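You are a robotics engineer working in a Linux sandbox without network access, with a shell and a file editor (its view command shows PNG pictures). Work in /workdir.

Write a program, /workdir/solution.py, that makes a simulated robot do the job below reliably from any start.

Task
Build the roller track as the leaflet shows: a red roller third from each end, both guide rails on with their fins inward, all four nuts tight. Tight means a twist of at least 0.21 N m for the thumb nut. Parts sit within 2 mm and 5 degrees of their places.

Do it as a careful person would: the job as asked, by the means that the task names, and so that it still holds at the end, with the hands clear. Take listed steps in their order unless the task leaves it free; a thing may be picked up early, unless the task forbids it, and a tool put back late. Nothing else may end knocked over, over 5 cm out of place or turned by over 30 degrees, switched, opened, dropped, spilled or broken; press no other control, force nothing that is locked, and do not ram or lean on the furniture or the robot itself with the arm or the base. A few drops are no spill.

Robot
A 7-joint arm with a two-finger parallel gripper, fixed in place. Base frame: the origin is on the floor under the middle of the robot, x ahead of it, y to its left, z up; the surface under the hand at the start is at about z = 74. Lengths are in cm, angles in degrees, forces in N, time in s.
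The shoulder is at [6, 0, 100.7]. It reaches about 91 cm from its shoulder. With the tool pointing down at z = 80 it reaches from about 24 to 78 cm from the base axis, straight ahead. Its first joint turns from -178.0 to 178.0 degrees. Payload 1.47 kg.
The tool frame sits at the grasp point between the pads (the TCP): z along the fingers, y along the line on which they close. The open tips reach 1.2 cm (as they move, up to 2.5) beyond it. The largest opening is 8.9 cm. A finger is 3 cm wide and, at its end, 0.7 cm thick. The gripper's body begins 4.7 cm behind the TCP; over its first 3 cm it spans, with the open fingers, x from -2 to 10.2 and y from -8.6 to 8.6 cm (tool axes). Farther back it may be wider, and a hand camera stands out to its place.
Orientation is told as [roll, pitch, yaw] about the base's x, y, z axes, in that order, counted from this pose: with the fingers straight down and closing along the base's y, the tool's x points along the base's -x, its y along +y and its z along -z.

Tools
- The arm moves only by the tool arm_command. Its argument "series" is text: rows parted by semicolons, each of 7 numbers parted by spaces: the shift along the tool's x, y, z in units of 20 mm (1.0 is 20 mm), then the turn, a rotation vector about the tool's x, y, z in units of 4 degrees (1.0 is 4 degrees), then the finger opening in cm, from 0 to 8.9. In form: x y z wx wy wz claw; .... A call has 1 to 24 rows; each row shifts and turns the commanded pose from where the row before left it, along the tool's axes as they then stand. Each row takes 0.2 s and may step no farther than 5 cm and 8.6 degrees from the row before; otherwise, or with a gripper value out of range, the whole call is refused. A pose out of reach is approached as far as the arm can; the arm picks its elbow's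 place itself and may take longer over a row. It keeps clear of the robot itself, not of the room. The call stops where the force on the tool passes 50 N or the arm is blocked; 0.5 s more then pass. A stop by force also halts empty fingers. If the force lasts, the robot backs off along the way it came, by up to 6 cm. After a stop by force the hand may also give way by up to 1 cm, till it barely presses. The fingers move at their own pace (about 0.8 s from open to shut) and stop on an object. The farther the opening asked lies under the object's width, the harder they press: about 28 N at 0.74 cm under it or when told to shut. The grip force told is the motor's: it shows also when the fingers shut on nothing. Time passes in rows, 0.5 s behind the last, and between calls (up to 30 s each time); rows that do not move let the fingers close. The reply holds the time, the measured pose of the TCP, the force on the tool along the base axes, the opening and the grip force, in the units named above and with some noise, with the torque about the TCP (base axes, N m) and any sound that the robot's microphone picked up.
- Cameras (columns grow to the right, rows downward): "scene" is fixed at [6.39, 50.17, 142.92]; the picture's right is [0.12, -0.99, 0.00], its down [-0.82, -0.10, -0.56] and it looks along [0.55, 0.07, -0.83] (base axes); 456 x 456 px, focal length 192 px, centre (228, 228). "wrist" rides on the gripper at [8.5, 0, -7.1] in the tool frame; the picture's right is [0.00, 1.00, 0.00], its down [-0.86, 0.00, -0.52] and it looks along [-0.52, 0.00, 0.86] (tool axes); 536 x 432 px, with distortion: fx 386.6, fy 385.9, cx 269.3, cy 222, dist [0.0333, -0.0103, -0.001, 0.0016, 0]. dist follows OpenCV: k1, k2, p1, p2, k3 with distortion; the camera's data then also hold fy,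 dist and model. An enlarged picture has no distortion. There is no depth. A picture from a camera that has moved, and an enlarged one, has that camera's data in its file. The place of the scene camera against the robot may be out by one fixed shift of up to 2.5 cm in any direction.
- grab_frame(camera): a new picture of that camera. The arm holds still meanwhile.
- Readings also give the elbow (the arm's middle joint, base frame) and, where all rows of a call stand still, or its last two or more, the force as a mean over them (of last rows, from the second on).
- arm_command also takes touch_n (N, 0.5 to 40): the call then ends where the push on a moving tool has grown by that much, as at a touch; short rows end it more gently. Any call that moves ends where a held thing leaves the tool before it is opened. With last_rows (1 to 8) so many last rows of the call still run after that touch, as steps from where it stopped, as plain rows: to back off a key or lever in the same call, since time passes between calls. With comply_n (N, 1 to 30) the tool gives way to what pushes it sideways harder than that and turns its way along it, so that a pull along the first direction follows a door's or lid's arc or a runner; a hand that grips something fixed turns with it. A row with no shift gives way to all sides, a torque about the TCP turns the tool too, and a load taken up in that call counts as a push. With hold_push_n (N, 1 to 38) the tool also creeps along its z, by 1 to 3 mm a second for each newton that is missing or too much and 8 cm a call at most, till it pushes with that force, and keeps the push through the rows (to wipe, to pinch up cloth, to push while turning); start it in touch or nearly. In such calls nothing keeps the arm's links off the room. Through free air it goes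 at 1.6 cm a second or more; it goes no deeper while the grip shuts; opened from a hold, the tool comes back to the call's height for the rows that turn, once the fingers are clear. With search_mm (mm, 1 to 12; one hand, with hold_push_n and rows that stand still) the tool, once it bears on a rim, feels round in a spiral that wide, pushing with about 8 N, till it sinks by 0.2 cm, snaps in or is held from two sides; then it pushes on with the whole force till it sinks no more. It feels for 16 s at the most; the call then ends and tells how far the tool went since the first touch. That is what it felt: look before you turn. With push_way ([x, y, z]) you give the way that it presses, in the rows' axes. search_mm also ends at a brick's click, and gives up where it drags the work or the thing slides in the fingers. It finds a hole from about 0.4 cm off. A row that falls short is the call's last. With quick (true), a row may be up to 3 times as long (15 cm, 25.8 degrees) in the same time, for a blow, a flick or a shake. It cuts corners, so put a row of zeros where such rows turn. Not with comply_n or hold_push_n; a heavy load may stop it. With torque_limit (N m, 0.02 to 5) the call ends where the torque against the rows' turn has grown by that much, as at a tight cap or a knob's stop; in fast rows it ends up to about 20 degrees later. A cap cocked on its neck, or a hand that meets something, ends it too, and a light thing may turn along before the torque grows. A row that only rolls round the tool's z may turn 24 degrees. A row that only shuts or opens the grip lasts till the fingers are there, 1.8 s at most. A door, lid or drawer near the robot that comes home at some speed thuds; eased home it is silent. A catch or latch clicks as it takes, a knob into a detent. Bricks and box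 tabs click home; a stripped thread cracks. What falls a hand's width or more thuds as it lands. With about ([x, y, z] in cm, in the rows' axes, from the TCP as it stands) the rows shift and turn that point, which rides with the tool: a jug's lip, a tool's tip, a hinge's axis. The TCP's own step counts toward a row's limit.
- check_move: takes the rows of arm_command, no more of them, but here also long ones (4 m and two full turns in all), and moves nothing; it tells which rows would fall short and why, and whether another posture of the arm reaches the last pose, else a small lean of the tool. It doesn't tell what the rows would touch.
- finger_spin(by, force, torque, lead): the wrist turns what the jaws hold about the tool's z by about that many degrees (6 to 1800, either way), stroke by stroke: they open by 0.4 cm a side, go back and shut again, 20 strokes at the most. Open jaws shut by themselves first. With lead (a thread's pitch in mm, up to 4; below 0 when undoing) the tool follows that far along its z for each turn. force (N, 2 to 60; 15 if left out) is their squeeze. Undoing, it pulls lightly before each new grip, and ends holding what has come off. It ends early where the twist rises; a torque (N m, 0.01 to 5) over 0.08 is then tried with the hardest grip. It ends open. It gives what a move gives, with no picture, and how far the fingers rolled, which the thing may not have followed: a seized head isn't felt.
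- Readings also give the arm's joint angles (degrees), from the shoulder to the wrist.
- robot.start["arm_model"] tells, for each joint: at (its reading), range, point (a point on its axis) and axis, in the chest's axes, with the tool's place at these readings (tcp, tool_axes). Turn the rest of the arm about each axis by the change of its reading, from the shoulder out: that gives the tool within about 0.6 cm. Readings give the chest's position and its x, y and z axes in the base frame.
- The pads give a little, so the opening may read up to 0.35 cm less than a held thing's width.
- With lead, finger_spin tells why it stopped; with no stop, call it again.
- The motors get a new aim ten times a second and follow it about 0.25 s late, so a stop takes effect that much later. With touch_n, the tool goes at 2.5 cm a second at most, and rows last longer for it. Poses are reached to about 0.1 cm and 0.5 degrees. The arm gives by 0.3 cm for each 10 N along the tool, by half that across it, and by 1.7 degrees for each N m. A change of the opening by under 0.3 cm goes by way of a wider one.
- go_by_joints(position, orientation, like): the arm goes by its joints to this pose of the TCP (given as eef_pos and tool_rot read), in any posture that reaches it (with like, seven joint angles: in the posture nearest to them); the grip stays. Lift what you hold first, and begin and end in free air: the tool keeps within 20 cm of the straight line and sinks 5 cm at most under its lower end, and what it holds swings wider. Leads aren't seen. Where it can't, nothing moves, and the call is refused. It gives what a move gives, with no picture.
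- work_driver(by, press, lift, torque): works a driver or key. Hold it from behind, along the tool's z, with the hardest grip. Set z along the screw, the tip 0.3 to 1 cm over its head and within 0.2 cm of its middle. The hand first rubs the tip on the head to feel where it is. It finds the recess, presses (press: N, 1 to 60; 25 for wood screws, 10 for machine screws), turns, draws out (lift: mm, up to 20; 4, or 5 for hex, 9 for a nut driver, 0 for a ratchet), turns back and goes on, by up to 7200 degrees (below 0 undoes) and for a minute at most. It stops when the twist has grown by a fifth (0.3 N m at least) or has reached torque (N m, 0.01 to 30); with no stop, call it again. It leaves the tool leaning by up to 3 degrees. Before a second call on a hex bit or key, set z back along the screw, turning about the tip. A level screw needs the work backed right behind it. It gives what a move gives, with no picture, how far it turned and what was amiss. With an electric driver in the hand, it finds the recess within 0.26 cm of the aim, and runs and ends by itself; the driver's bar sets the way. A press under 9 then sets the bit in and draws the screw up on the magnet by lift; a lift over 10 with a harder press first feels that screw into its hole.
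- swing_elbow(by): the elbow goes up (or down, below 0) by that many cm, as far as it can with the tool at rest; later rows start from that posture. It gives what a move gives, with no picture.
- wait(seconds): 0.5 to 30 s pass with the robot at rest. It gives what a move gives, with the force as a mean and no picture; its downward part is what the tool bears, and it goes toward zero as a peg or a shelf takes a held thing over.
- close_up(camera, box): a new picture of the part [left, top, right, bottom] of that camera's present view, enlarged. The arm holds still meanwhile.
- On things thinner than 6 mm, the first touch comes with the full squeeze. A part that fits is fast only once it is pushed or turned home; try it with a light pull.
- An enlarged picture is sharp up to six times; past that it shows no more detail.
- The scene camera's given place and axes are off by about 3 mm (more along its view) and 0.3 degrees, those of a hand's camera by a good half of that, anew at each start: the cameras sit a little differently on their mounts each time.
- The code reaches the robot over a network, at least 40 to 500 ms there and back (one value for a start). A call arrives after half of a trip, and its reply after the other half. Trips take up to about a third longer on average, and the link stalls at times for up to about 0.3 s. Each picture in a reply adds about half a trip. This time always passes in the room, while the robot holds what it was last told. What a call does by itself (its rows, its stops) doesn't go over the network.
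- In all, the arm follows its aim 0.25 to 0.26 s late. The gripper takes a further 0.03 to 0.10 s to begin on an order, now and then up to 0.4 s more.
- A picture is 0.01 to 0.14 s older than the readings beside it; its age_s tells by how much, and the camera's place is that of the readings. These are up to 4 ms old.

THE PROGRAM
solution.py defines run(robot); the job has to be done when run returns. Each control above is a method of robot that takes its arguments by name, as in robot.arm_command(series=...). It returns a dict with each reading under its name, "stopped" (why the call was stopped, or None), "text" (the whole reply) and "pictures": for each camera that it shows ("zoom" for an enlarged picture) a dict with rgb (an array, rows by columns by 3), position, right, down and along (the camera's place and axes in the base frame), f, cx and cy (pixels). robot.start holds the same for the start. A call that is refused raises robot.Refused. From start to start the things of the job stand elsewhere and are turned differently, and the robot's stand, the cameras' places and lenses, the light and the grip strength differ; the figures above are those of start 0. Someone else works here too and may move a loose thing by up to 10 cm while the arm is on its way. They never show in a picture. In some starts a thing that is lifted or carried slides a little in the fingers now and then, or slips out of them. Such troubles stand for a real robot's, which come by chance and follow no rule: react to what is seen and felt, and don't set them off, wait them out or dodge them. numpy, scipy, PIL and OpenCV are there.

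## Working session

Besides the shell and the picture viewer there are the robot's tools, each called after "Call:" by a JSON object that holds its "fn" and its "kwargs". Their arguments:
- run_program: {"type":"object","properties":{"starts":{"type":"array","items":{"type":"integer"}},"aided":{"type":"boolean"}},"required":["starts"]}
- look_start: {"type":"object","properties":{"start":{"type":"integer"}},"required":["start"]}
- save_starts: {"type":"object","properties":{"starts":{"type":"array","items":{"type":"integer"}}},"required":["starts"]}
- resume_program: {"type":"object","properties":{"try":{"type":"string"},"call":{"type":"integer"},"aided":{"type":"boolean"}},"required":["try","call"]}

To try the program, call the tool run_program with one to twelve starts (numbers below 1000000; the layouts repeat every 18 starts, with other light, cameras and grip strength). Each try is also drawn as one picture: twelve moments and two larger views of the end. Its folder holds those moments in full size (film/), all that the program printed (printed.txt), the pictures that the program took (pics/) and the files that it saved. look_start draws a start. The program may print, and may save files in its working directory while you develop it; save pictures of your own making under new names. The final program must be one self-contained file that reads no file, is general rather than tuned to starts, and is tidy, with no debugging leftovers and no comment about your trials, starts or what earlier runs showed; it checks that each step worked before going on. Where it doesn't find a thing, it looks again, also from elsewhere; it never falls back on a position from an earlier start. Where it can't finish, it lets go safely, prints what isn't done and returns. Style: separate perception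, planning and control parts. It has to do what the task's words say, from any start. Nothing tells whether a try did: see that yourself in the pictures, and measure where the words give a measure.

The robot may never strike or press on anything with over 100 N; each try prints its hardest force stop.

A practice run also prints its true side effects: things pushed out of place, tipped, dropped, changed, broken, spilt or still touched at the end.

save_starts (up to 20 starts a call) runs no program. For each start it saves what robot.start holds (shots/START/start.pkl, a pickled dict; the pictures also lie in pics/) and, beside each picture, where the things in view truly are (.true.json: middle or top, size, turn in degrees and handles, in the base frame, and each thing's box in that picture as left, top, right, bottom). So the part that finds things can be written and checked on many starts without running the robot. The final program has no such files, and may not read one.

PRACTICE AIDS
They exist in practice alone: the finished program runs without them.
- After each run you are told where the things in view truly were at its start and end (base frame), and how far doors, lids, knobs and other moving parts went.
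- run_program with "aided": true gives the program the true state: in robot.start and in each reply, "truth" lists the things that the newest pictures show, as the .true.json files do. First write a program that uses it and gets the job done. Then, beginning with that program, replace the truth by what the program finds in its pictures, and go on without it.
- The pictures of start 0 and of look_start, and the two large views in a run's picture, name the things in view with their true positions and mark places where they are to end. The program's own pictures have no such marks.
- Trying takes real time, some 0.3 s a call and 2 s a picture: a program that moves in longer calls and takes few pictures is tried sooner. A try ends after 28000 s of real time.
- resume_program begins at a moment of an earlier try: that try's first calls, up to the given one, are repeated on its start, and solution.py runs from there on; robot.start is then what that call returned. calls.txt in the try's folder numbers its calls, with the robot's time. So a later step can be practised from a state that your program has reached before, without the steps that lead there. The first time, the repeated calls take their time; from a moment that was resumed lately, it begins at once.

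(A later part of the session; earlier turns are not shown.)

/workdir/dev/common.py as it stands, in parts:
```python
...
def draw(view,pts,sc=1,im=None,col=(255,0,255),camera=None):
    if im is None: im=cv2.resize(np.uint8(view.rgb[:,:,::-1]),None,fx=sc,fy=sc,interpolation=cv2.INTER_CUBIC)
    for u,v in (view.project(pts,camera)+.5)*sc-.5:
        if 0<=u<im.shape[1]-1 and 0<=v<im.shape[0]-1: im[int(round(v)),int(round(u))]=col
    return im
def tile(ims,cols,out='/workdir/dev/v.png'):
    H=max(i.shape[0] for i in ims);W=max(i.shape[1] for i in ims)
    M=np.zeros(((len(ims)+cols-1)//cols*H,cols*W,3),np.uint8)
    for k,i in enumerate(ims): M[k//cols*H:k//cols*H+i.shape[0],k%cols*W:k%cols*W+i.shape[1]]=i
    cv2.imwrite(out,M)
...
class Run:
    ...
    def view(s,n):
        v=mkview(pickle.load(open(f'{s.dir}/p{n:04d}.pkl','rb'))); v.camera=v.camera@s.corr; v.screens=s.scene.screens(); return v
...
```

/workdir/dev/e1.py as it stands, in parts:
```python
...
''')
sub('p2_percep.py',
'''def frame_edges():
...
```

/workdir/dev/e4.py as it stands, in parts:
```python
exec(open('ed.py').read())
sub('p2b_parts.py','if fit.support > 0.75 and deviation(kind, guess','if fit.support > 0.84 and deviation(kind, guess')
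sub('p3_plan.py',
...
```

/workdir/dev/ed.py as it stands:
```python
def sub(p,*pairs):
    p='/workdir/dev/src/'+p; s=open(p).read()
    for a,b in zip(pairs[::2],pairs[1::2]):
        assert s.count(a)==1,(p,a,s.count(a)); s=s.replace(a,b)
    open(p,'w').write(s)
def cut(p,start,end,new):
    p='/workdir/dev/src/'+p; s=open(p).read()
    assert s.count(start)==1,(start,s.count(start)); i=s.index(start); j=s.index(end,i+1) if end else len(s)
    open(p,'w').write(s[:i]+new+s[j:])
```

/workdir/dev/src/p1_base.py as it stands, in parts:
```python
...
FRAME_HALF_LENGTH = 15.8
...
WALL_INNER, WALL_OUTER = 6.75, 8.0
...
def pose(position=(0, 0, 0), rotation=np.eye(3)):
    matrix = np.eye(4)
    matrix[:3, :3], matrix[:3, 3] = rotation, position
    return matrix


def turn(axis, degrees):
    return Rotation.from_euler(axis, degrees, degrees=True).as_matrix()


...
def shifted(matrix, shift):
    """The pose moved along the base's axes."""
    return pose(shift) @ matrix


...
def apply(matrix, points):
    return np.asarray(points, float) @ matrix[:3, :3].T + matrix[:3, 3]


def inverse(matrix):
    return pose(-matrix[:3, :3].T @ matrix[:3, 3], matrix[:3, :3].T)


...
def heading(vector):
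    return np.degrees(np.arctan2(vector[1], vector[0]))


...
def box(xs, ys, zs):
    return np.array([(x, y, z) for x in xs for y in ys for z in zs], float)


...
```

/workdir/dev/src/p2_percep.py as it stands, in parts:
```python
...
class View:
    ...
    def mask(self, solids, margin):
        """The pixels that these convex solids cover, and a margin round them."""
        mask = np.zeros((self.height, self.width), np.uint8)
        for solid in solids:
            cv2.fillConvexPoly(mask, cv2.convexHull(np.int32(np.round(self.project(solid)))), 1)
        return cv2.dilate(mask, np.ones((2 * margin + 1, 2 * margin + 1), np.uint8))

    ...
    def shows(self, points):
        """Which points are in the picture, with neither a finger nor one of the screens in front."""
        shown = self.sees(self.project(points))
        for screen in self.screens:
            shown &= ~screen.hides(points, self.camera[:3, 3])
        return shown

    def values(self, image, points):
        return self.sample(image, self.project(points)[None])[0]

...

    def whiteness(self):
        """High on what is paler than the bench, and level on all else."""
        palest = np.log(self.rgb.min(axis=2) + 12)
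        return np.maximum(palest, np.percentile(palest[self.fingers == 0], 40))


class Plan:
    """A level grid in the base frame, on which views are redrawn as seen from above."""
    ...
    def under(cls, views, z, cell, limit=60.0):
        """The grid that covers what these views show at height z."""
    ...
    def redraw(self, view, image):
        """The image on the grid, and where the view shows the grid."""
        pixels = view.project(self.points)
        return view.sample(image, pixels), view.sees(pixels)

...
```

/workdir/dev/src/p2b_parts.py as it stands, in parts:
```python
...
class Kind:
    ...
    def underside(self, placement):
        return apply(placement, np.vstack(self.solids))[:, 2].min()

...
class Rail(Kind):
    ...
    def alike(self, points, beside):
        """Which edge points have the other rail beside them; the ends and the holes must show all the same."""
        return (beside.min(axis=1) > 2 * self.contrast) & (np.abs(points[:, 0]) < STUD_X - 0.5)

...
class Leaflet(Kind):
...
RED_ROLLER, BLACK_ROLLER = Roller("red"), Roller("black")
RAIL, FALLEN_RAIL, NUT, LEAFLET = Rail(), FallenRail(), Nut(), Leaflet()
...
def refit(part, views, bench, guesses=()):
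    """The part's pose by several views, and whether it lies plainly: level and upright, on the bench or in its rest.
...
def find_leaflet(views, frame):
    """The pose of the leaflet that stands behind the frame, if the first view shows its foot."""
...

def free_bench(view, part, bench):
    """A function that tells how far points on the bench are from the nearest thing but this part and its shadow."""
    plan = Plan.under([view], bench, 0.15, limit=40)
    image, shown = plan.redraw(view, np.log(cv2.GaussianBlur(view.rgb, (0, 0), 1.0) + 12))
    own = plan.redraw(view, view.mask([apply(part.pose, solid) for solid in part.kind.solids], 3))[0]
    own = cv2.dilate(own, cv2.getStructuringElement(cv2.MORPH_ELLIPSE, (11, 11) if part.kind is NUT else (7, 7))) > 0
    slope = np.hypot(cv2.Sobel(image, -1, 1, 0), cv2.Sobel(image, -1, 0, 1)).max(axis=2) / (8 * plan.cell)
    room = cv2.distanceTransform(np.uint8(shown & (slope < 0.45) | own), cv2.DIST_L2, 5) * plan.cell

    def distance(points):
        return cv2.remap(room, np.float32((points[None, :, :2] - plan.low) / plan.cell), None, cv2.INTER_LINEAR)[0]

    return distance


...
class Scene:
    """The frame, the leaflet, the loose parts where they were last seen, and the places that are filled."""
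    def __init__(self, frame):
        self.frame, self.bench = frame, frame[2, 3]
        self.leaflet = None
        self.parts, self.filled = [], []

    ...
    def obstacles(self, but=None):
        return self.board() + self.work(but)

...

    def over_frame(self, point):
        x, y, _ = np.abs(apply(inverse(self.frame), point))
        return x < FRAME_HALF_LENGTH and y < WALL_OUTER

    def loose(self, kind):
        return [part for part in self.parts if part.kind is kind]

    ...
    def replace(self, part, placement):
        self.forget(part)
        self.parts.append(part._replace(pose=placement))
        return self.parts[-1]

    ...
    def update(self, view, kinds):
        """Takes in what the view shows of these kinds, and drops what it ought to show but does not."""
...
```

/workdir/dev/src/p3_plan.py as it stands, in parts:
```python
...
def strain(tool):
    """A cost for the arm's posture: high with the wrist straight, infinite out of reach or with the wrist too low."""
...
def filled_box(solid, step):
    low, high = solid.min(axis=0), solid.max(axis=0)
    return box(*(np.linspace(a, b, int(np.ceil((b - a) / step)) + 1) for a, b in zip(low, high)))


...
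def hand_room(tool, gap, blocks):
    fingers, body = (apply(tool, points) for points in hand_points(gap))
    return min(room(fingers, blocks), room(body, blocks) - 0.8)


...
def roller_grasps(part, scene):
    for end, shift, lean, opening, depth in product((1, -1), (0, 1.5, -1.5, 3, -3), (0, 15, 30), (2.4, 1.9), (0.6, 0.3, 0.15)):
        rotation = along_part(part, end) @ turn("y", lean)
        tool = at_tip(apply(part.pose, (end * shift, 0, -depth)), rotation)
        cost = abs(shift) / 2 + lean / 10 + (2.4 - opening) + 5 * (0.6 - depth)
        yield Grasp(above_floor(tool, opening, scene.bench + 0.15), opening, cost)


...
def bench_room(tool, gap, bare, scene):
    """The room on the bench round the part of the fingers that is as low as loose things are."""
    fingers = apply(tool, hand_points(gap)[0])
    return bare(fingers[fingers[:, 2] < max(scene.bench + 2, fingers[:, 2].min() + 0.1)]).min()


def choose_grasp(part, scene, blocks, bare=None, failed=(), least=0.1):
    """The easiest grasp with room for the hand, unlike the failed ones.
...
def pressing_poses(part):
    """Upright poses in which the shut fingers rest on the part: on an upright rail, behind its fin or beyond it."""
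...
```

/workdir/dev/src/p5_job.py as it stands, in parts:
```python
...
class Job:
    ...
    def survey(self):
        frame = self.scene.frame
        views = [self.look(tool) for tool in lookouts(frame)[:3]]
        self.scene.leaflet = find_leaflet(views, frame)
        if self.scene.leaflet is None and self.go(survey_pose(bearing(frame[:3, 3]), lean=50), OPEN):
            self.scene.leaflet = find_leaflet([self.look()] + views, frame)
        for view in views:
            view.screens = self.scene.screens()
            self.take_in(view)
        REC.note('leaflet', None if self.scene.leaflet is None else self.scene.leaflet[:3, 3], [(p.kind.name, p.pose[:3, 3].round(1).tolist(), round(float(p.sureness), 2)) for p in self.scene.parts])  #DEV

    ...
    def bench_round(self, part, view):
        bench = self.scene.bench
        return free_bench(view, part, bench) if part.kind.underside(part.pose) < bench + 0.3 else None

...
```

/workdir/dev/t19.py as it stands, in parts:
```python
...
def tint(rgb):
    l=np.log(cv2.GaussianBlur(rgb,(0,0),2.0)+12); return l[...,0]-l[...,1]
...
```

```bash
cd /workdir/dev; sed -n 231,460p src/p5_job.py; cat x_all.py; cat devfoot.py; cat common.py; cat t18.py t19.py
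```

```text
        arm = self.arm
        REC.note('grasp', grasp.tool[:3, 3], 'tw', twist(grasp.tool), 'lean', lean_of(grasp.tool), grasp.opening, grasp.cost, grasp.release)  #DEV
        self.failed.append(grasp.tool)
        self.travel(hover(grasp.tool, self.scene), grasp.opening)
        arm.settle(raised(grasp.tool, 2.0), tolerance=0.07 if part.kind is NUT else 0.12)
        touched = arm.lower(arm.tool[2, 3] - grasp.tool[2, 3], 4, step=0.4)
        if touched and arm.tool[2, 3] - grasp.tool[2, 3] > part.kind.shortfall:
            raise Setback("the fingers met something on the way down")
        arm.grip(0)
        if not arm.holds(part.kind):
            raise Setback("the fingers did not close on the part")
        self.scene.forget(part)
        self.held = squared_up(part.kind, inverse(arm.tool) @ part.pose)
        self.load = part._replace(pose=arm.tool @ self.held)
        self.failed.pop()

    def check_load(self):
        """Notes where to look for the load if it is no longer between the fingers."""
        if self.load is not None and not self.arm.holds(self.load.kind):
            kind, last = self.load.kind, self.arm.tool @ self.held
            self.load = None
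            spot = np.r_[apply(last, kind.centre)[:2], self.scene.bench]
            self.scene.parts.append(Part(kind, kind.resting(spot, turn("z", heading(last[:3, 0]))), 1.0))
            raise Setback("the part slipped out of the fingers")

    def drag(self, part, view):
        """Slides a part that lies too close to something out into the open."""
        arm, drag = self.arm, choose_drag(part, self.scene, self.failed, self.bench_round(part, view))
        self.failed.append(part.pose if drag is None else drag.tool)
        if drag is None:
            raise Setback("there is no room for the fingers")
        REC.note('drag', drag.tool[:3, 3], drag.shift)  #DEV
        self.travel(hover(drag.tool, self.scene), 0)
        arm.settle(raised(drag.tool, 2.0), tolerance=0.1)
        if arm.lower(2.4, 3, step=0.2) and arm.tool[2, 3] - drag.tool[2, 3] < 0.3:
            arm.slide(drag.shift, 6)
            self.scene.replace(part, shifted(part.pose, drag.shift))
        arm.move(hover(arm.aim, self.scene), step=1.5)

    def reposition(self, part, grasp, view):
        """Puts a nut that is far away or not upright down again, nearer or turned towards upright."""
        views = chain([view], (self.look(tool) for tool in margin_viewpoints(self.scene.frame, self.arm.mount)))
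        for view in views:
            placement = choose_resting_place(part, grasp, self.scene, free_bench(view, part, self.scene.bench))
            if placement is not None:
                self.pick(part, grasp)
                return self.put_down(placement @ inverse(part.pose) @ grasp.tool @ self.held)
        self.failed.append(grasp.tool)
        raise Setback("there is no free spot for the nut")

    def right_rail(self, part, grasp):
        """Stands a rail that has fallen over on the rollers, and tips it onto its plate."""
        choice = choose_righting_place(part, grasp, self.scene)
        if choice is None:
            self.failed.append(grasp.tool)
            raise Setback("there is no room to turn the rail over")
        placement, way = choice
        self.scene.forget(part)
        self.pick(part._replace(kind=FALLEN_RAIL), grasp)
        self.put_down(placement, 2.5 * way)
        self.scene.parts.append(Part(RAIL, pose(placement[:3, 3], turn("z", heading(placement[:3, 0]))), 1.0))

    # ---- Putting down

    def carry(self, goal):
        """Takes the load to above the tool pose `goal`."""
        arm = self.arm
        path = carrying_route(arm.aim, goal, self.load.kind, self.held, self.scene)
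        REC.hook(self, path)  #DEV
        arrived = arm.move(*path, step=2.1, rest=2)
        self.check_load()
        if not arrived:
            raise Setback("the part did not get where it was sent")

    def approach(self, place, height, points, tolerance):
        """Brings the load that high over the place, by where the camera shows it in the fingers."""
        arm = self.arm
        self.carry(placing_pose(place, self.held, arm.tool))
        held = fit_held(place.kind, arm.look(), self.held)
        if held is None:
            arm.wait()
            self.check_load()
            raise Setback("the part is not where it should be in the fingers")
        self.held = held
        goal = raised(placing_pose(place, held, arm.tool), height)
        if spacing(goal, arm.aim) > 0.5:
            self.carry(goal)
        arm.settle(goal, apply(held, points), tolerance)
        self.check_load()
        REC.note('miss', apply(inverse(place.pose), apply(arm.tool @ held, points)))  #DEV

    def height_over(self, place):
        return (self.arm.tool @ self.held)[2, 3] - place.pose[2, 3]

    def let_go(self, retreat=None):
        arm = self.arm
        arm.grip(self.load.kind.width + 2 * self.load.kind.leeway)
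        self.load = None
        if retreat is not None:
            arm.move(shifted(arm.aim, retreat), step=0.4, touch_n=8)
        arm.move(hover(arm.aim, self.scene), step=1.5)

    def put_down(self, placement, retreat=None):
        """Leaves the load lying loose at that pose; the open fingers may first retreat by a shift."""
        arm, tool = self.arm, placement @ inverse(self.held)
        self.carry(tool)
        arm.settle(raised(tool, 1.2), tolerance=0.15)
        arm.lower(1.7, 3)
        self.check_load()
        self.scene.parts.append(self.load._replace(pose=placement))
        self.let_go(retreat)

    def press_home(self, place, slack):
        """Lowers the load, a little harder each time that it catches on an edge; tells whether it went home."""
        for push in (4, 7, 7):
            self.arm.lower(self.height_over(place) + 0.3, push)
            self.check_load()
            REC.note('height', self.height_over(place), apply(inverse(place.pose), apply(self.arm.tool @ self.held, place.kind.ends))[[0, -1]])  #DEV
            if self.height_over(place) < slack:
                return True
        return False

    def seat(self, place):
        """Puts a roller into its slots, or a rail over its studs."""
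        if place.kind is RAIL:
            height, points, tolerance, slack = 1.9, box((-STUD_X, STUD_X), (0,), (0,)), 0.07, 0.45
        else:
            height, points, tolerance, slack = 1.4, place.kind.ends, 0.08, 0.35
        for _ in range(3):
            self.approach(place, height, points, tolerance)
            if self.press_home(place, slack):
                return self.let_go()
        raise Setback("the part does not go home")

    def seat_nut(self, place):
        """Sets the nut on its stud, unless it is there already, and screws it down."""
        arm = self.arm
        if self.load is None:
            tool = at_tip(apply(place.pose, (0, 0, ON_STUD + FLOOR_GAP)), hand_rotation(bearing(place.pose[:3, 3])))
            self.travel(hover(tool, self.scene), NUT.width + 1.4)
            arm.settle(raised(tool, 2.0), tolerance=0.07)
            if arm.lower(2.0, 3, step=0.3):
                raise Setback("the fingers met something on the way down")
        else:
            self.start_nut(place)
        self.tighten(place)

    def start_nut(self, place):
        """Lowers the nut till the stud's tip is in its hole, and leaves the hand in line with the stud."""
        arm = self.arm
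        for _ in range(3):
            self.approach(place, 1.3, [(0, 0, 0)], 0.05)
            touched = arm.lower(self.height_over(place) - 0.2, 3, step=0.1)
            self.check_load()
            REC.note('height', self.height_over(place), apply(inverse(place.pose), (arm.tool @ self.held)[:3, 3]))  #DEV
            if touched and (abs(self.height_over(place) - ON_STUD) < 0.13 or arm.feel_in()):
                self.check_load()
                REC.note('height', self.height_over(place), apply(inverse(place.pose), (arm.tool @ self.held)[:3, 3]))  #DEV
                if self.height_over(place) > 0.35 and spacing(arm.tool @ self.held, place.pose) < 0.55:
                    break
        else:
            raise Setback("the nut does not go onto its stud")
        self.load = None
        if spacing(arm.tool, place.pose) > 0.25:
            arm.grip(NUT.width + 1.2)
            self.centre_on(place)

    def centre_on(self, place):
        tool = self.arm.tool
        self.arm.move(pose((*place.pose[:2, 3], tool[2, 3]), hand_rotation(heading(tool[:3, 0]))))

    def tighten(self, place):
        """Turns the nut till the twist rises, then feels whether it is down on the rail."""
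        arm = self.arm
        for torque in TORQUES:
            arm.screw(torque)
            if arm.stopped:
                break
            self.centre_on(place)
        if "torque asked" not in (arm.stopped or ""):
            raise Setback(f"the nut did not get tight: {arm.stopped or 'it goes on turning'}")
        top = at_tip(apply(place.pose, (0, 0, NUT_HEIGHT)), hand_rotation(heading(arm.tool[:3, 0])))
        arm.move(raised(top, 1.5), step=1.0)
        arm.grip(0)
        touched = arm.lower(2.0, 3)
        excess = arm.tool[2, 3] - top[2, 3]
        REC.note('nut top', excess, touched)  #DEV
        arm.move(hover(arm.aim, self.scene), step=1.5)
        if not touched or excess > 0.25:
            raise Setback("the nut is not down on the rail")

    def confirm(self, place):
        self.arm.grip(OPEN)
        if not self.in_place(place, self.look()):
            raise Setback("the part is not seen in its place")
        self.scene.filled.append(place)

    def clear_hand(self):
        """Puts back what the hand holds, and lifts the hand clear of the work."""
        arm = self.arm
        if self.load is not None:
            try:
                self.put_down(self.load.pose)
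            except Setback as setback:
                print(f"{setback} while it was being put back")
        if self.load is not None:
            arm.lower(arm.tool[2, 3] - self.scene.bench, 3, step=0.4)
            self.let_go()
        if self.scene is not None and arm.tool[2, 3] < self.scene.bench + SAFE_HEIGHT - 0.5:
            if arm.opening == 0:
                arm.grip(min(OPEN, arm.gap + 0.6))
            arm.move(hover(arm.aim, self.scene), step=1.5)

    def report(self):
        if not self.stages:
            return "Not done: nothing has been built."
        left = [place.name for place in self.vacancies(self.all_places())]
        return f"Not done: {', '.join(left)}." if left else "The roller track is built."


def run(robot):
    job = Job(robot)
    for step in (job.build, job.clear_hand):
        try:
            step()
        except Setback as setback:
            print(f"Stopped: {setback}")
    print(job.report())


import random
DROPS={}; NOW=[None]; PLAN={}
def HOOK(job,path):
    kind=job.load.kind; key=NOW[0]; n=DROPS.get(key,0)
    if n>=PLAN.get(key,0) or kind is FALLEN_RAIL or (kind is NUT and tilt(job.load.pose)>30): return
    DROPS[key]=n+1; arm=job.arm
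    k=max(2,int(len(path)*random.uniform(0.2,1.0)))
    arm.move(*path[:k],step=2.1)
    rest=path[k:k+2] or [path[-1]]
    REC.note('DROP',kind.name,k,len(path),apply(inverse(job.scene.frame),(arm.tool@job.held)[:3,3]))
    arm.move(*rest,step=2.1,opening=arm.gap+1.2)
    arm.grip(0)
    job.check_load()
def _tighten(self,place):
    self.arm.screw(0.3,500); self.arm.move(hover(self.arm.aim,self.scene),step=1.5)
Job.tighten=_tighten
_sip=seen_in_place
def seen_in_place(place,views):
    return _sip(place._replace(pose=raised(place.pose,0.5)) if place.kind is NUT else place,views)
_fill=Job.fill
def fill(self,place):
    if not PLAN:
        random.seed(SEED+int(self.scene.frame[0,3]))
        for p in self.all_places():
            PLAN[p.name]=RAILDROPS if p.kind is RAIL else int(random.random()<(PNUT if p.kind is NUT else PROLL))
    NOW[0]=place.name
    _fill(self,place)
Job.fill=fill
SEED=5; RAILDROPS=2; PNUT=0.6; PROLL=0.25


# ---- development recorder ----
import pickle as _pk, time as _time
class _Rec:
    def __init__(s,robot):
        s.r=robot; s.start=robot.start; s.Refused=robot.Refused; s.n=0; s.log=open('log.txt','w'); s.last=robot.start; s.pics=[]
    def note(s,*a):
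        print('#',*[np.round(x,3).tolist() if isinstance(x,(np.ndarray,float)) else x for x in a],file=s.log,flush=True)
    def hook(s,job,path):
        if 'HOOK' in globals(): HOOK(job,path)
    def __getattr__(s,name):
        f=getattr(s.r,name)
        def g(**k):
            s.n+=1
            try: r=f(**k)
            except s.Refused as e:
                print(s.n,name,'REFUSED',e,file=s.log,flush=True); raise
            kk={a:b for a,b in k.items() if a!='series'}
            if 'eef_pos' in r:
                s.last={a:b for a,b in r.items() if a not in('truth','pictures')}
                extra={a:b for a,b in r.items() if a not in ('truth','pictures','text','t','eef_pos','tool_rot','force','ft_torque','finger_gap','finger_force','joint angles','elbow','chest position','chest axes','stopped',"joints allow a turn about the tool's z of") and not a.startswith('stopped in')}
                print(s.n,name[:6],len(k.get('series','').split(';')),kk or '','t',r['t'],r['eef_pos'],r['tool_rot'],'F',r['force'],'T',r['ft_torque'],'g',r['finger_gap'],r['finger_force'],'J',[round(x) for x in r['joint angles']],(r['stopped'] or '')[:90],extra or '',file=s.log,flush=True)
            else: print(s.n,name,kk,'' if r.get('pictures') else r['text'],file=s.log,flush=True)
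            for p in r.get('pictures',{}).values():
                _pk.dump(dict(pic=p,read=s.last,n=s.n),open('p%04d.pkl'%s.n,'wb'))
            return r
        return g
_run=run
def run(robot):
    global REC
    REC=_Rec(robot); np.set_printoptions(suppress=True,linewidth=200)
    _run(REC)
import pickle,sys,glob,time,json
exec(''.join(open(f).read() for f in sorted(glob.glob('/workdir/dev/src/p*.py'))))
def mkview(s):
    r=s['read']; tool=pose(r['eef_pos'],Rotation.from_euler('xyz',r['tool_rot'],degrees=True).as_matrix()@HAND_DOWN)
    return View(s['pic'],camera_pose(s['pic']),tool,r['finger_gap'])
def survey(i): return [mkview(s) for s in pickle.load(open(f'/workdir/dev/survey/{i}.pkl','rb'))]
def truth(i):
    T={}
    for s in pickle.load(open(f'/workdir/dev/survey/{i}.pkl','rb')):
        for t in s['truth']: T[(t['name'],tuple(t['centre']))]=t
    return list(T.values())
def draw(view,pts,sc=1,im=None,col=(255,0,255),camera=None):
    if im is None: im=cv2.resize(np.uint8(view.rgb[:,:,::-1]),None,fx=sc,fy=sc,interpolation=cv2.INTER_CUBIC)
    for u,v in (view.project(pts,camera)+.5)*sc-.5:
        if 0<=u<im.shape[1]-1 and 0<=v<im.shape[0]-1: im[int(round(v)),int(round(u))]=col
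    return im
def tile(ims,cols,out='/workdir/dev/v.png'):
    H=max(i.shape[0] for i in ims);W=max(i.shape[1] for i in ims)
    M=np.zeros(((len(ims)+cols-1)//cols*H,cols*W,3),np.uint8)
    for k,i in enumerate(ims): M[k//cols*H:k//cols*H+i.shape[0],k%cols*W:k%cols*W+i.shape[1]]=i
    cv2.imwrite(out,M)
np.set_printoptions(suppress=True,linewidth=200)
def pics(run): return [pickle.load(open(f,'rb')) for f in sorted(glob.glob(f'/workdir/runs/{run}/p0*.pkl'))]
class _R:
    def note(s,*a):
        if getattr(s,'on',True): print('#',*[np.round(x,3).tolist() if isinstance(x,(np.ndarray,float)) else x for x in a])
REC=_R()
class Run:
    def __init__(s,run):
        s.dir=f'/workdir/runs/{run}'; s.frame,s.corr=pickle.load(open(s.dir+'/cal.pkl','rb')); s.scene=Scene(s.frame)
    def view(s,n):
        v=mkview(pickle.load(open(f'{s.dir}/p{n:04d}.pkl','rb'))); v.camera=v.camera@s.corr; v.screens=s.scene.screens(); return v
def overlay(v,kind,p,sc=2,im=None):
    pts=apply(p,kind.edges(v,p).points); return draw(v,pts[v.shows(pts)],sc,im)
from common import *
R=Run('020_start33'); L=inverse(R.frame); S=R.scene
vs=[R.view(n) for n in (56,58,60,63)]
S.update(vs[0],[RED_ROLLER,BLACK_ROLLER,NUT]); p=min(S.loose(RED_ROLLER),key=lambda p:abs(p.pose[1,3]-12)); a,_=refit(p,vs,S.bench); p=S.replace(p,a)
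bare=free_bench(vs[0],p,S.bench); failed=[]
for k in range(3):
    g=choose_grasp(p,S,S.obstacles(but=p),bare,failed); print(g and (g.tool[:3,3],g[1:]))
    if g is None: break
    failed.append(g.tool)
t=time.time(); d=choose_drag(p,S,failed,bare); print(d.tool[:3,3],heading(d.tool[:3,0]),d.shift,time.time()-t)
R=Run('020_start31'); L=inverse(R.frame); S=R.scene; v=R.view(375); S.filled=places(R.frame)[0]+places(R.frame)[1]; S.update(v,[RAIL])
for p in S.parts:
    bare=free_bench(v,p,S.bench); g=choose_grasp(p,S,S.obstacles(but=p),bare,[]); print(round(tilt(p.pose)),g and ((L@g.tool)[:3,3],lean_of(g.tool),g[1:]))
    t=time.time(); d=choose_drag(p,S,[],bare); print('   ',d and ((L@d.tool)[:3,3],d.shift@R.frame[:3,:3]),time.time()-t)
print(round(tilt(choose_part(places(R.frame)[2][0],S,[]).pose)))
R=Run('020_start25'); L=inverse(R.frame); S=R.scene; P=places(R.frame); S.filled=P[0]+P[1]+P[2][:1]
for pos,rot in (((-0.4,3.73,5.11),(-89.4,0.8,-170.7)),((-0.28,0.37,5.03),(-87.6,0.4,-0.3)),((-1.01,10.87,1.06),(135.1,0.1,177.7))):
    p=Part(RAIL,R.frame@pose(pos,turn('xyz',rot)),1); S.parts=[p]; g=choose_grasp(p,S,S.obstacles(but=p)); pl,way=choose_righting_place(p,g,S)
    tool=pl@inverse(squared_up(FALLEN_RAIL,inverse(g.tool)@p.pose)); print((L@pl)[:3,3].round(1),round(tilt(pl)),round(heading((L@pl)[:3,0])),way@R.frame[:3,:3],round(lean_of(tool)),round(twist(tool)),strain(tool),hand_room(tool,1.1,S.obstacles(but=p)))
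from common import *
import re
ims=[]
def tint(rgb):
    l=np.log(cv2.GaussianBlur(rgb,(0,0),2.0)+12); return l[...,0]-l[...,1]
for run,n0,ns in (('020_start33',18,(56,105,63)),('020_start31',15,(227,375,297)),('020_start25',18,(673,687,115)),('017_start3',15,(200,300,400))):
    R=Run(run); have=[int(f[-8:-4]) for f in sorted(glob.glob(R.dir+'/p0*.pkl'))]; near=lambda n:min(have,key=lambda h:abs(h-n))
    v=R.view(near(n0)); pts=apply(R.frame,box(np.arange(-12,13),(-11,-12,-13),(0,))); pts=pts[v.shows(pts)]
    ref=np.median(v.values(tint(v.rgb),pts)); print(run,ref,len(pts))
    for n in ns:
        v=R.view(near(n)); d=tint(v.rgb)-ref; im=np.uint8(v.rgb[:,:,::-1]).copy(); im[np.abs(d)>0.045]=im[np.abs(d)>0.045]//2+np.uint8([110,0,110]); ims.append(cv2.resize(im,None,fx=.8,fy=.8))
tile(ims,3)
```

```bash
cd /workdir/dev; cp -r src src_bak5; cat > e5.py <<'EOF'
exec(open('ed.py').read())
sub('p2_percep.py',
'''    def whiteness(self):''',
'''    def tint(self):
        """How much more red than green there is, in light and shadow alike."""
        smooth = np.log(cv2.GaussianBlur(self.rgb, (0, 0), 2.0) + 12)
        return smooth[..., 0] - smooth[..., 1]

    def whiteness(self):''')
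cut('p2b_parts.py','def free_bench(view, part, bench):','    def distance(points):',
'''def bench_tint(views, frame):
    """The tint of the bare bench, as the strip in front of the frame has it."""
    strip = apply(frame, box(range(-12, 13), (-10, -11, -12, -13), (0,)))
    return np.median(np.concatenate([view.values(view.tint(), strip)[view.shows(strip)] for view in views]))


def free_bench(view, part, scene):
    """A function that tells how far points on the bench are from the nearest thing but this part and its shadow."""
    plan = Plan.under([view], scene.bench, 0.15, limit=40)
    image, shown = plan.redraw(view, np.log(cv2.GaussianBlur(view.rgb, (0, 0), 1.0) + 12))
    own = plan.redraw(view, view.mask([apply(part.pose, solid) for solid in part.kind.solids], 3))[0]
    own = cv2.dilate(own, cv2.getStructuringElement(cv2.MORPH_ELLIPSE, (11, 11) if part.kind is NUT else (7, 7))) > 0
    slope = np.hypot(cv2.Sobel(image, -1, 1, 0), cv2.Sobel(image, -1, 0, 1)).max(axis=2) / (8 * plan.cell)
    bare = shown & (slope < 0.45) & (np.abs(plan.redraw(view, view.tint())[0] - scene.tint) < 0.05)
    room = cv2.distanceTransform(np.uint8(bare | own), cv2.DIST_L2, 5) * plan.cell

''')
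sub('p2b_parts.py','''        self.leaflet = None
        self.parts, self.filled = [], []''','''        self.leaflet = self.tint = None
        self.parts, self.filled = [], []''')
sub('p5_job.py','''        self.scene.leaflet = find_leaflet(views, frame)
        if''','''        self.scene.tint, self.scene.leaflet = bench_tint(views, frame), find_leaflet(views, frame)
        if''',
'''        bench = self.scene.bench
        return free_bench(view, part, bench) if part.kind.underside(part.pose) < bench + 0.3 else None''',
'''        return free_bench(view, part, self.scene) if part.kind.underside(part.pose) < self.scene.bench + 0.3 else None''',
'free_bench(view, part, self.scene.bench))','free_bench(view, part, self.scene))')
EOF
python3 e5.py
python3 - <<'EOF'
import re
s=open('/workdir/dev/common.py').read()
s=s.replace("s.scene=Scene(s.frame)\n","s.scene=Scene(s.frame)\n        have=[int(f[-8:-4]) for f in sorted(glob.glob(s.dir+'/p0*.pkl'))]; s.have=have\n        s.scene.tint=bench_tint([s.view(n) for n in have[6:9]],s.frame)\n")
open('/workdir/dev/common.py','w').write(s)
s=open('/workdir/dev/t18.py').read().replace('p,S.bench); failed','p,S); failed').replace('free_bench(v,p,S.bench)','free_bench(v,p,S)')
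open('/workdir/dev/t18.py','w').write(s)
EOF
python3 t18.py; grep -l free_bench *.py
```

```text
# refit [48.24, 12.563, 74.791] tilt 0.032 dev 0.896 sup 0.977
(array([51.20800394, 12.99504555, 76.71446209]), (2.4, np.float64(3.6037047327813827), None))
None
[48.24002274 12.56258459 77.99124659] 8.290160392970032 [-0.14418626  0.98955057  0.        ] 0.32425498962402344
135 (array([-11.38103168,  11.80542737,   3.4251007 ]), np.float64(15.238912686685268), (np.float64(2.05), np.float64(11.633452917271834), 48))
    (array([ 2.00137662, 11.67895494,  4.56431534]), array([-0.02310173, -0.99973312,  0.        ])) 0.2768971920013428
4 (array([ 9.79852548, 13.74924443,  4.17410669]), np.float64(4.3559115182344215), (np.float64(1.2999999999999998), np.float64(2.2371544239895647), None))
    (array([ 2.06632083, 15.66594284,  3.20751303]), array([0.01937785, 0.99981223, 0.        ])) 0.04575610160827637
4
[-0.  -0.5  4.6] 42 0 [-0. -1.  0.] 48 96 0.2848150896984824 0.10567258752301889
[-0.  -0.5  4.6] 42 0 [-0. -1.  0.] 48 -84 0.21745368942492468 0.10567258752300546
[-0.  -0.2  4.3] 56 180 [-0. -1.  0.] 38 82 0.2067791281537796 0.4321651805011888
e5.py
t18.py
```

```bash
cd /workdir/dev; cat > t20.py <<'EOF'
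from common import *
R=Run('020_start33'); L=inverse(R.frame); S=R.scene
print(R.have[:12],S.tint)
vs=[R.view(n) for n in (56,58,60,63)]
S.update(vs[0],[RED_ROLLER,BLACK_ROLLER,NUT]); p=min(S.loose(RED_ROLLER),key=lambda p:abs(p.pose[1,3]-12)); a,_=refit(p,vs,S.bench); p=S.replace(p,a)
print(L@p.pose)
ims=[]
for v in vs[:2]:
    bare=free_bench(v,p,S)
    g=box(np.arange(35,62,0.15),np.arange(2,24,0.15),(S.bench,)); d=bare(g[:30000]); g=g[:30000]
    im=draw(v,g[d<0.05],2); ims.append(im)
    spine=np.linspace(*p.kind.ends[[0,-1]],12)
    for sw in (90,-90,0,180):
        print(sw,[round(float(bare(apply(shifted(p.pose,turn('z',heading(p.pose[:3,0])+sw)@(l,0,0)),spine)).min()),2) for l in (0,.5,1,1.5,2,3,4,6,8,11)])
tile(ims,2)
EOF
python3 t20.py
```

```text
[3, 6, 8, 10, 12, 14, 16, 18, 20, 22, 24, 26] 0.007960025
# refit [48.24, 12.563, 74.791] tilt 0.032 dev 0.896 sup 0.977
[[ -0.14476129  -0.98946661   0.00008179 -17.57955065]
 [  0.98946645  -0.14476131  -0.0005583   -6.60650624]
 [  0.00056426   0.00000011   0.99999984   0.70763083]
 [  0.           0.           0.           1.        ]]
90 [0.86, 0.85, 0.38, 0.0, 0.0, 0.0, 0.0, 0.0, 0.0, 0.0]
-90 [0.86, 0.9, 0.49, 0.0, 0.0, 0.0, 0.0, 0.0, 0.0, 0.0]
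0 [0.86, 0.39, 0.27, 0.41, 0.26, 0.24, 0.24, 0.09, 0.0, 0.0]
180 [0.86, 0.74, 0.25, 0.27, 0.27, 0.3, 0.33, 0.38, 0.0, 0.0]
90 [0.66, 0.57, 0.21, 0.0, 0.0, 0.0, 0.0, 0.0, 0.0, 0.0]
-90 [0.66, 0.57, 0.22, 0.0, 0.0, 0.0, 0.0, 0.0, 0.0, 0.0]
0 [0.66, 0.16, 0.0, 0.19, 0.0, 0.0, 0.0, 0.0, 0.0, 0.0]
180 [0.66, 1.16, 1.32, 1.31, 1.32, 1.29, 1.28, 1.28, 0.0, 0.0]
```

View /workdir/dev/v.png

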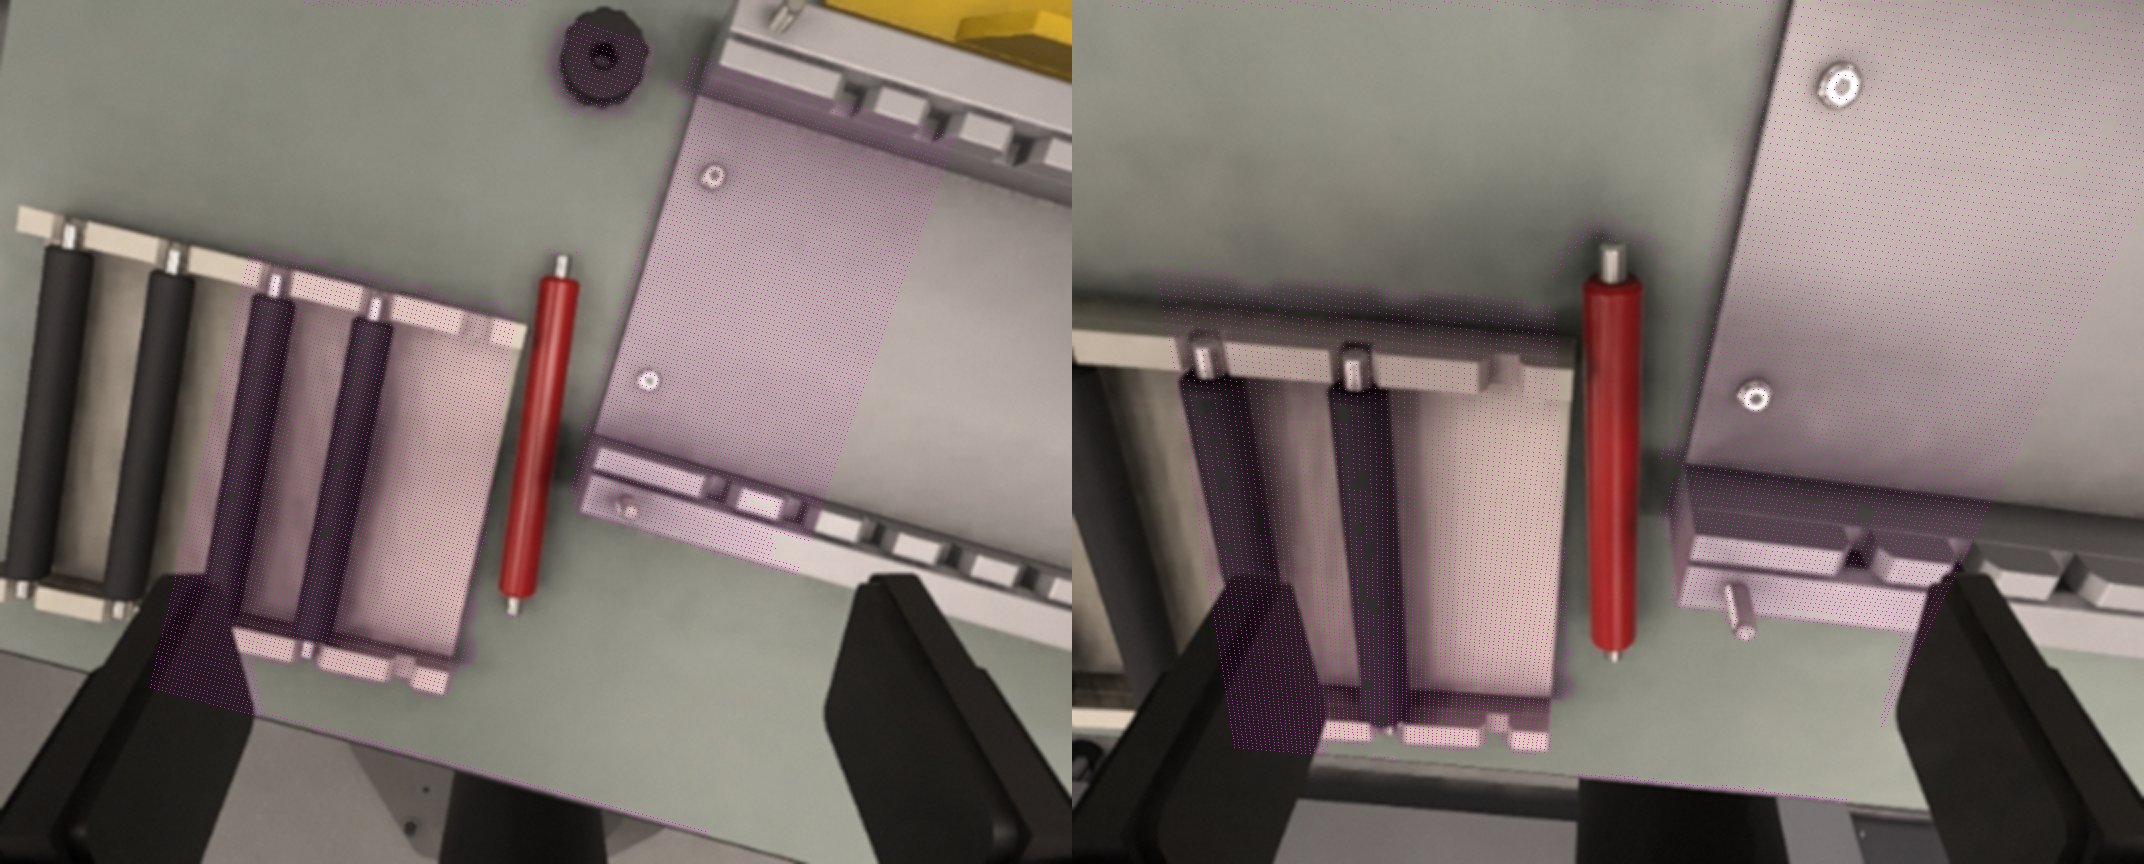

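```bash
cd /workdir/dev; python3 - <<'EOF'
exec(open('ed.py').read())
sub('p2b_parts.py','''    own = plan.redraw(view, view.mask([apply(part.pose, solid) for solid in part.kind.solids], 3))[0]''',
'''    own = plan.redraw(view, view.mask([apply(part.pose, solid) for solid in part.kind.solids + part.kind.covers], 3))[0]''')
EOF
python3 t20.py; python3 t18.py | head -4
```

```text
[3, 6, 8, 10, 12, 14, 16, 18, 20, 22, 24, 26] 0.007960025
# refit [48.24, 12.563, 74.791] tilt 0.032 dev 0.896 sup 0.977
[[ -0.14476129  -0.98946661   0.00008179 -17.57955065]
 [  0.98946645  -0.14476131  -0.0005583   -6.60650624]
 [  0.00056426   0.00000011   0.99999984   0.70763083]
 [  0.           0.           0.           1.        ]]
90 [1.4, 0.89, 0.38, 0.0, 0.0, 0.0, 0.0, 0.0, 0.0, 0.0]
-90 [1.4, 0.98, 0.49, 0.0, 0.0, 0.0, 0.0, 0.0, 0.0, 0.0]
0 [1.4, 1.41, 1.4, 1.42, 1.39, 1.39, 1.39, 0.09, 0.0, 0.0]
180 [1.4, 1.41, 1.41, 1.4, 1.33, 1.21, 1.21, 1.22, 0.0, 0.0]
90 [1.09, 0.68, 0.21, 0.0, 0.0, 0.0, 0.0, 0.0, 0.0, 0.0]
-90 [1.09, 0.64, 0.22, 0.0, 0.0, 0.0, 0.0, 0.0, 0.0, 0.0]
0 [1.09, 0.93, 0.89, 0.94, 0.89, 0.89, 0.89, 0.0, 0.0, 0.0]
180 [1.09, 1.26, 1.32, 1.31, 1.32, 1.29, 1.28, 1.28, 0.0, 0.0]
# refit [48.24, 12.563, 74.791] tilt 0.032 dev 0.896 sup 0.977
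(array([51.20800394, 12.99504555, 76.71446209]), (2.4, np.float64(3.6037047327813827), None))
None
[48.24002274 12.56258459 77.99124659] 8.290160392970032 [-0.14418626  0.98955057  0.        ] 2.2436609268188477
```

```bash
cd /workdir/dev; cat >> t20.py <<'EOF'
bare=free_bench(vs[0],p,S); blocks=S.obstacles(but=p)
print([(q.kind.name,(L@q.pose)[:3,3].round(1)) for q in S.parts])
for sw in (0,180):
  for l in (2,3,4,6,8):
    sh=turn('z',heading(p.pose[:3,0])+sw)@(l,0,0); m=p._replace(pose=shifted(p.pose,sh))
    g=choose_grasp(m,S,blocks,bare,[],0.6)
    best=max(((min(hand_room(g.tool,g.opening,blocks),bench_room(g.tool,g.opening,bare,S)),hand_room(g.tool,g.opening,blocks),g.cost,strain(g.tool)) for g in roller_grasps(m,S) if strain(g.tool)<9))
    print(sw,l,g and g[1:],np.round(best,2),room(apply(m.pose,filled_box(p.kind.solids[0],0.7)),blocks))
    print('    ',[(round(hand_room(shifted(t,sh),0,blocks),2),round(hand_room(t,0,blocks),2),round(strain(t),2)) for t in pressing_poses(p)])
EOF
python3 t20.py | tail -21
```

```text
[('black roller', array([-23.6,  -9.8,   1.6])), ('black roller', array([-30.2, -10.1,   1.6])), ('black roller', array([-33.5, -10.3,   1.6])), ('black roller', array([-26.9, -10. ,   1.6])), ('nut', array([-19.1,   5.8,   0. ])), ('red roller', array([-17.6,  -6.6,   0.7]))]
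0 2 None [0.   0.68 4.25 0.  ] 0.8812884584092977
     [(np.float64(0.74), np.float64(0.26), np.float64(0.0)), (np.float64(0.86), np.float64(0.16), np.float64(0.04)), (np.float64(0.85), np.float64(0.19), np.float64(0.21)), (np.float64(0.97), np.float64(0.12), np.float64(0.5)), (np.float64(0.74), np.float64(0.26), inf), (np.float64(0.86), np.float64(0.16), inf), (np.float64(0.85), np.float64(0.19), np.float64(0.3)), (np.float64(0.97), np.float64(0.12), np.float64(0.09))]
0 3 None [0.02 0.82 4.25 0.  ] 0.9174668515163127
     [(np.float64(1.52), np.float64(0.26), np.float64(0.0)), (np.float64(1.17), np.float64(0.16), np.float64(0.04)), (np.float64(1.19), np.float64(0.19), np.float64(0.21)), (np.float64(1.26), np.float64(0.12), np.float64(0.5)), (np.float64(1.52), np.float64(0.26), inf), (np.float64(1.17), np.float64(0.16), inf), (np.float64(1.19), np.float64(0.19), np.float64(0.3)), (np.float64(1.26), np.float64(0.12), np.float64(0.09))]
0 4 None [0.1  0.96 4.25 0.  ] 0.8811807678339365
     [(np.float64(1.76), np.float64(0.26), np.float64(0.0)), (np.float64(1.25), np.float64(0.16), np.float64(0.04)), (np.float64(1.27), np.float64(0.19), np.float64(0.21)), (np.float64(1.35), np.float64(0.12), np.float64(0.5)), (np.float64(1.76), np.float64(0.26), inf), (np.float64(1.25), np.float64(0.16), inf), (np.float64(1.27), np.float64(0.19), np.float64(0.3)), (np.float64(1.35), np.float64(0.12), np.float64(0.09))]
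0 6 None [0.28 1.08 7.25 0.26] -0.5529960003932074
     [(np.float64(2.01), np.float64(0.26), np.float64(0.0)), (np.float64(1.44), np.float64(0.16), np.float64(0.04)), (np.float64(1.46), np.float64(0.19), np.float64(0.21)), (np.float64(1.56), np.float64(0.12), np.float64(0.5)), (np.float64(2.01), np.float64(0.26), inf), (np.float64(1.44), np.float64(0.16), inf), (np.float64(1.46), np.float64(0.19), np.float64(0.3)), (np.float64(1.56), np.float64(0.12), np.float64(0.09))]
0 8 None [0.28 0.69 6.5  0.29] -0.6899313533860522
     [(np.float64(1.69), np.float64(0.26), np.float64(0.0)), (np.float64(1.66), np.float64(0.16), np.float64(0.04)), (np.float64(1.69), np.float64(0.19), np.float64(0.21)), (np.float64(1.65), np.float64(0.12), np.float64(0.5)), (np.float64(1.69), np.float64(0.26), inf), (np.float64(1.66), np.float64(0.16), inf), (np.float64(1.69), np.float64(0.19), np.float64(0.3)), (np.float64(1.65), np.float64(0.12), np.float64(0.09))]
180 2 None [0.   2.04 7.25 0.  ] 0.8816215653223971
     [(np.float64(0.17), np.float64(0.26), np.float64(0.0)), (np.float64(0.0), np.float64(0.16), np.float64(0.04)), (np.float64(0.06), np.float64(0.19), np.float64(0.21)), (np.float64(0.03), np.float64(0.12), np.float64(0.5)), (np.float64(0.17), np.float64(0.26), inf), (np.float64(0.0), np.float64(0.16), inf), (np.float64(0.06), np.float64(0.19), np.float64(0.3)), (np.float64(0.03), np.float64(0.12), np.float64(0.09))]
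180 3 None [0.   3.03 7.25 0.  ] 0.914912102278894
     [(np.float64(0.49), np.float64(0.26), np.float64(0.0)), (np.float64(0.68), np.float64(0.16), np.float64(0.04)), (np.float64(0.66), np.float64(0.19), np.float64(0.21)), (np.float64(0.58), np.float64(0.12), np.float64(0.5)), (np.float64(0.49), np.float64(0.26), inf), (np.float64(0.68), np.float64(0.16), inf), (np.float64(0.66), np.float64(0.19), np.float64(0.3)), (np.float64(0.58), np.float64(0.12), np.float64(0.09))]
180 4 None [0.   3.86 7.25 0.  ] 0.8818469371906635
     [(np.float64(1.22), np.float64(0.26), np.float64(0.0)), (np.float64(1.38), np.float64(0.16), np.float64(0.04)), (np.float64(1.17), np.float64(0.19), np.float64(0.21)), (np.float64(1.28), np.float64(0.12), np.float64(0.5)), (np.float64(1.22), np.float64(0.26), inf), (np.float64(1.38), np.float64(0.16), inf), (np.float64(1.17), np.float64(0.19), np.float64(0.3)), (np.float64(1.28), np.float64(0.12), np.float64(0.09))]
180 6 None [0.   4.06 7.25 0.  ] 0.8821114830029162
     [(np.float64(2.81), np.float64(0.26), np.float64(0.0)), (np.float64(2.62), np.float64(0.16), np.float64(0.04)), (np.float64(2.68), np.float64(0.19), np.float64(0.21)), (np.float64(2.98), np.float64(0.12), np.float64(0.5)), (np.float64(2.99), np.float64(0.26), inf), (np.float64(2.62), np.float64(0.16), inf), (np.float64(2.68), np.float64(0.19), np.float64(0.3)), (np.float64(2.86), np.float64(0.12), np.float64(0.09))]
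180 8 None [0.19 3.   5.75 0.83] 1.133556077608598
     [(np.float64(2.81), np.float64(0.26), np.float64(0.0)), (3.0, np.float64(0.16), np.float64(0.04)), (3.0, np.float64(0.19), np.float64(0.21)), (3.0, np.float64(0.12), np.float64(0.5)), (3.0, np.float64(0.26), inf), (3.0, np.float64(0.16), inf), (3.0, np.float64(0.19), np.float64(0.3)), (np.float64(2.82), np.float64(0.12), np.float64(0.09))]
```

```bash
cd /workdir/dev; python3 - <<'EOF'
exec(open('ed.py').read())
cut('p2b_parts.py','def free_bench(view, part, scene):','    def distance(points):',
'''def free_bench(view, part, scene):
    """A function that tells how far points on the bench are from the nearest thing but the frame and this part."""
    plan = Plan.under([view], scene.bench, 0.15, limit=40)
    image, shown = plan.redraw(view, np.log(cv2.GaussianBlur(view.rgb, (0, 0), 1.0) + 12))
    slope = np.hypot(cv2.Sobel(image, -1, 1, 0), cv2.Sobel(image, -1, 0, 1)).max(axis=2) / (8 * plan.cell)
    bare = shown & (slope < 0.45) & (np.abs(plan.redraw(view, view.tint())[0] - scene.tint) < 0.05)
    own = plan.redraw(view, view.mask([apply(part.pose, solid) for solid in part.kind.solids + part.kind.covers], 3))[0]
    own = cv2.dilate(own, cv2.getStructuringElement(cv2.MORPH_ELLIPSE, (11, 11) if part.kind is NUT else (7, 7))) > 0
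    room = cv2.distanceTransform(np.uint8(bare | own | scene.over_frame(plan.points, 0.6)), cv2.DIST_L2, 5) * plan.cell

''')
sub('p2b_parts.py','''    def over_frame(self, point):
        x, y, _ = np.abs(apply(inverse(self.frame), point))
        return x < FRAME_HALF_LENGTH and y < WALL_OUTER''','''    def over_frame(self, points, margin=0.0):
        local = np.abs(apply(inverse(self.frame), points))
        return (local[..., 0] < FRAME_HALF_LENGTH + margin) & (local[..., 1] < WALL_OUTER + margin)''')
EOF
python3 t20.py | tail -21 | grep -v '^    '; python3 t18.py
```

```text
[('black roller', array([-23.6,  -9.8,   1.6])), ('black roller', array([-30.2, -10.1,   1.6])), ('black roller', array([-33.5, -10.3,   1.6])), ('black roller', array([-26.9, -10. ,   1.6])), ('nut', array([-19.1,   5.8,   0. ])), ('red roller', array([-17.6,  -6.6,   0.7]))]
0 2 None [0.   0.68 4.25 0.  ] 0.8812884584092977
0 3 None [0.26 0.82 4.25 0.  ] 0.9174668515163127
0 4 (2.4, np.float64(1.5157519959193289), None) [0.96 0.96 4.25 0.  ] 0.8811807678339365
0 6 (2.4, np.float64(0.7530874675056562), None) [1.03 1.03 3.5  0.  ] -0.5529960003932074
0 8 (2.4, np.float64(0.003028524802417955), None) [1.1  1.1  2.75 0.  ] -0.6899313533860522
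180 2 None [0.   2.04 7.25 0.  ] 0.8816215653223971
180 3 None [0.   3.03 7.25 0.  ] 0.914912102278894
180 4 None [0.   3.86 7.25 0.  ] 0.8818469371906635
180 6 None [0.   4.06 7.25 0.  ] 0.8821114830029162
180 8 None [0.19 3.   5.75 0.83] 1.133556077608598
# refit [48.24, 12.563, 74.791] tilt 0.032 dev 0.896 sup 0.977
(array([51.20800394, 12.99504555, 76.71446209]), (2.4, np.float64(3.6037047327813827), None))
None
[48.24002274 12.56258459 77.99124659] 8.290160392970032 [3.95820226 0.57674506 0.        ] 1.822709321975708
135 (array([-11.38103168,  11.80542737,   3.4251007 ]), np.float64(15.238912686685268), (np.float64(2.05), np.float64(11.633452917271834), 48))
    (array([ 2.00137662, 11.67895494,  4.56431534]), array([-0.02310173, -0.99973312,  0.        ])) 0.20184040069580078
4 (array([ 9.79852548, 13.74924443,  4.17410669]), np.float64(4.3559115182344215), (np.float64(1.2999999999999998), np.float64(2.2371544239895647), None))
    (array([ 2.06632083, 15.66594284,  3.20751303]), array([0.01937785, 0.99981223, 0.        ])) 0.02682971954345703
4
[-0.  -0.5  4.6] 42 0 [-0. -1.  0.] 48 96 0.2848150896984824 0.10567258752301889
[-0.  -0.5  4.6] 42 0 [-0. -1.  0.] 48 -84 0.21745368942492468 0.10567258752300546
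[-0.  -0.2  4.3] 56 180 [-0. -1.  0.] 38 82 0.2067791281537796 0.4321651805011888
```

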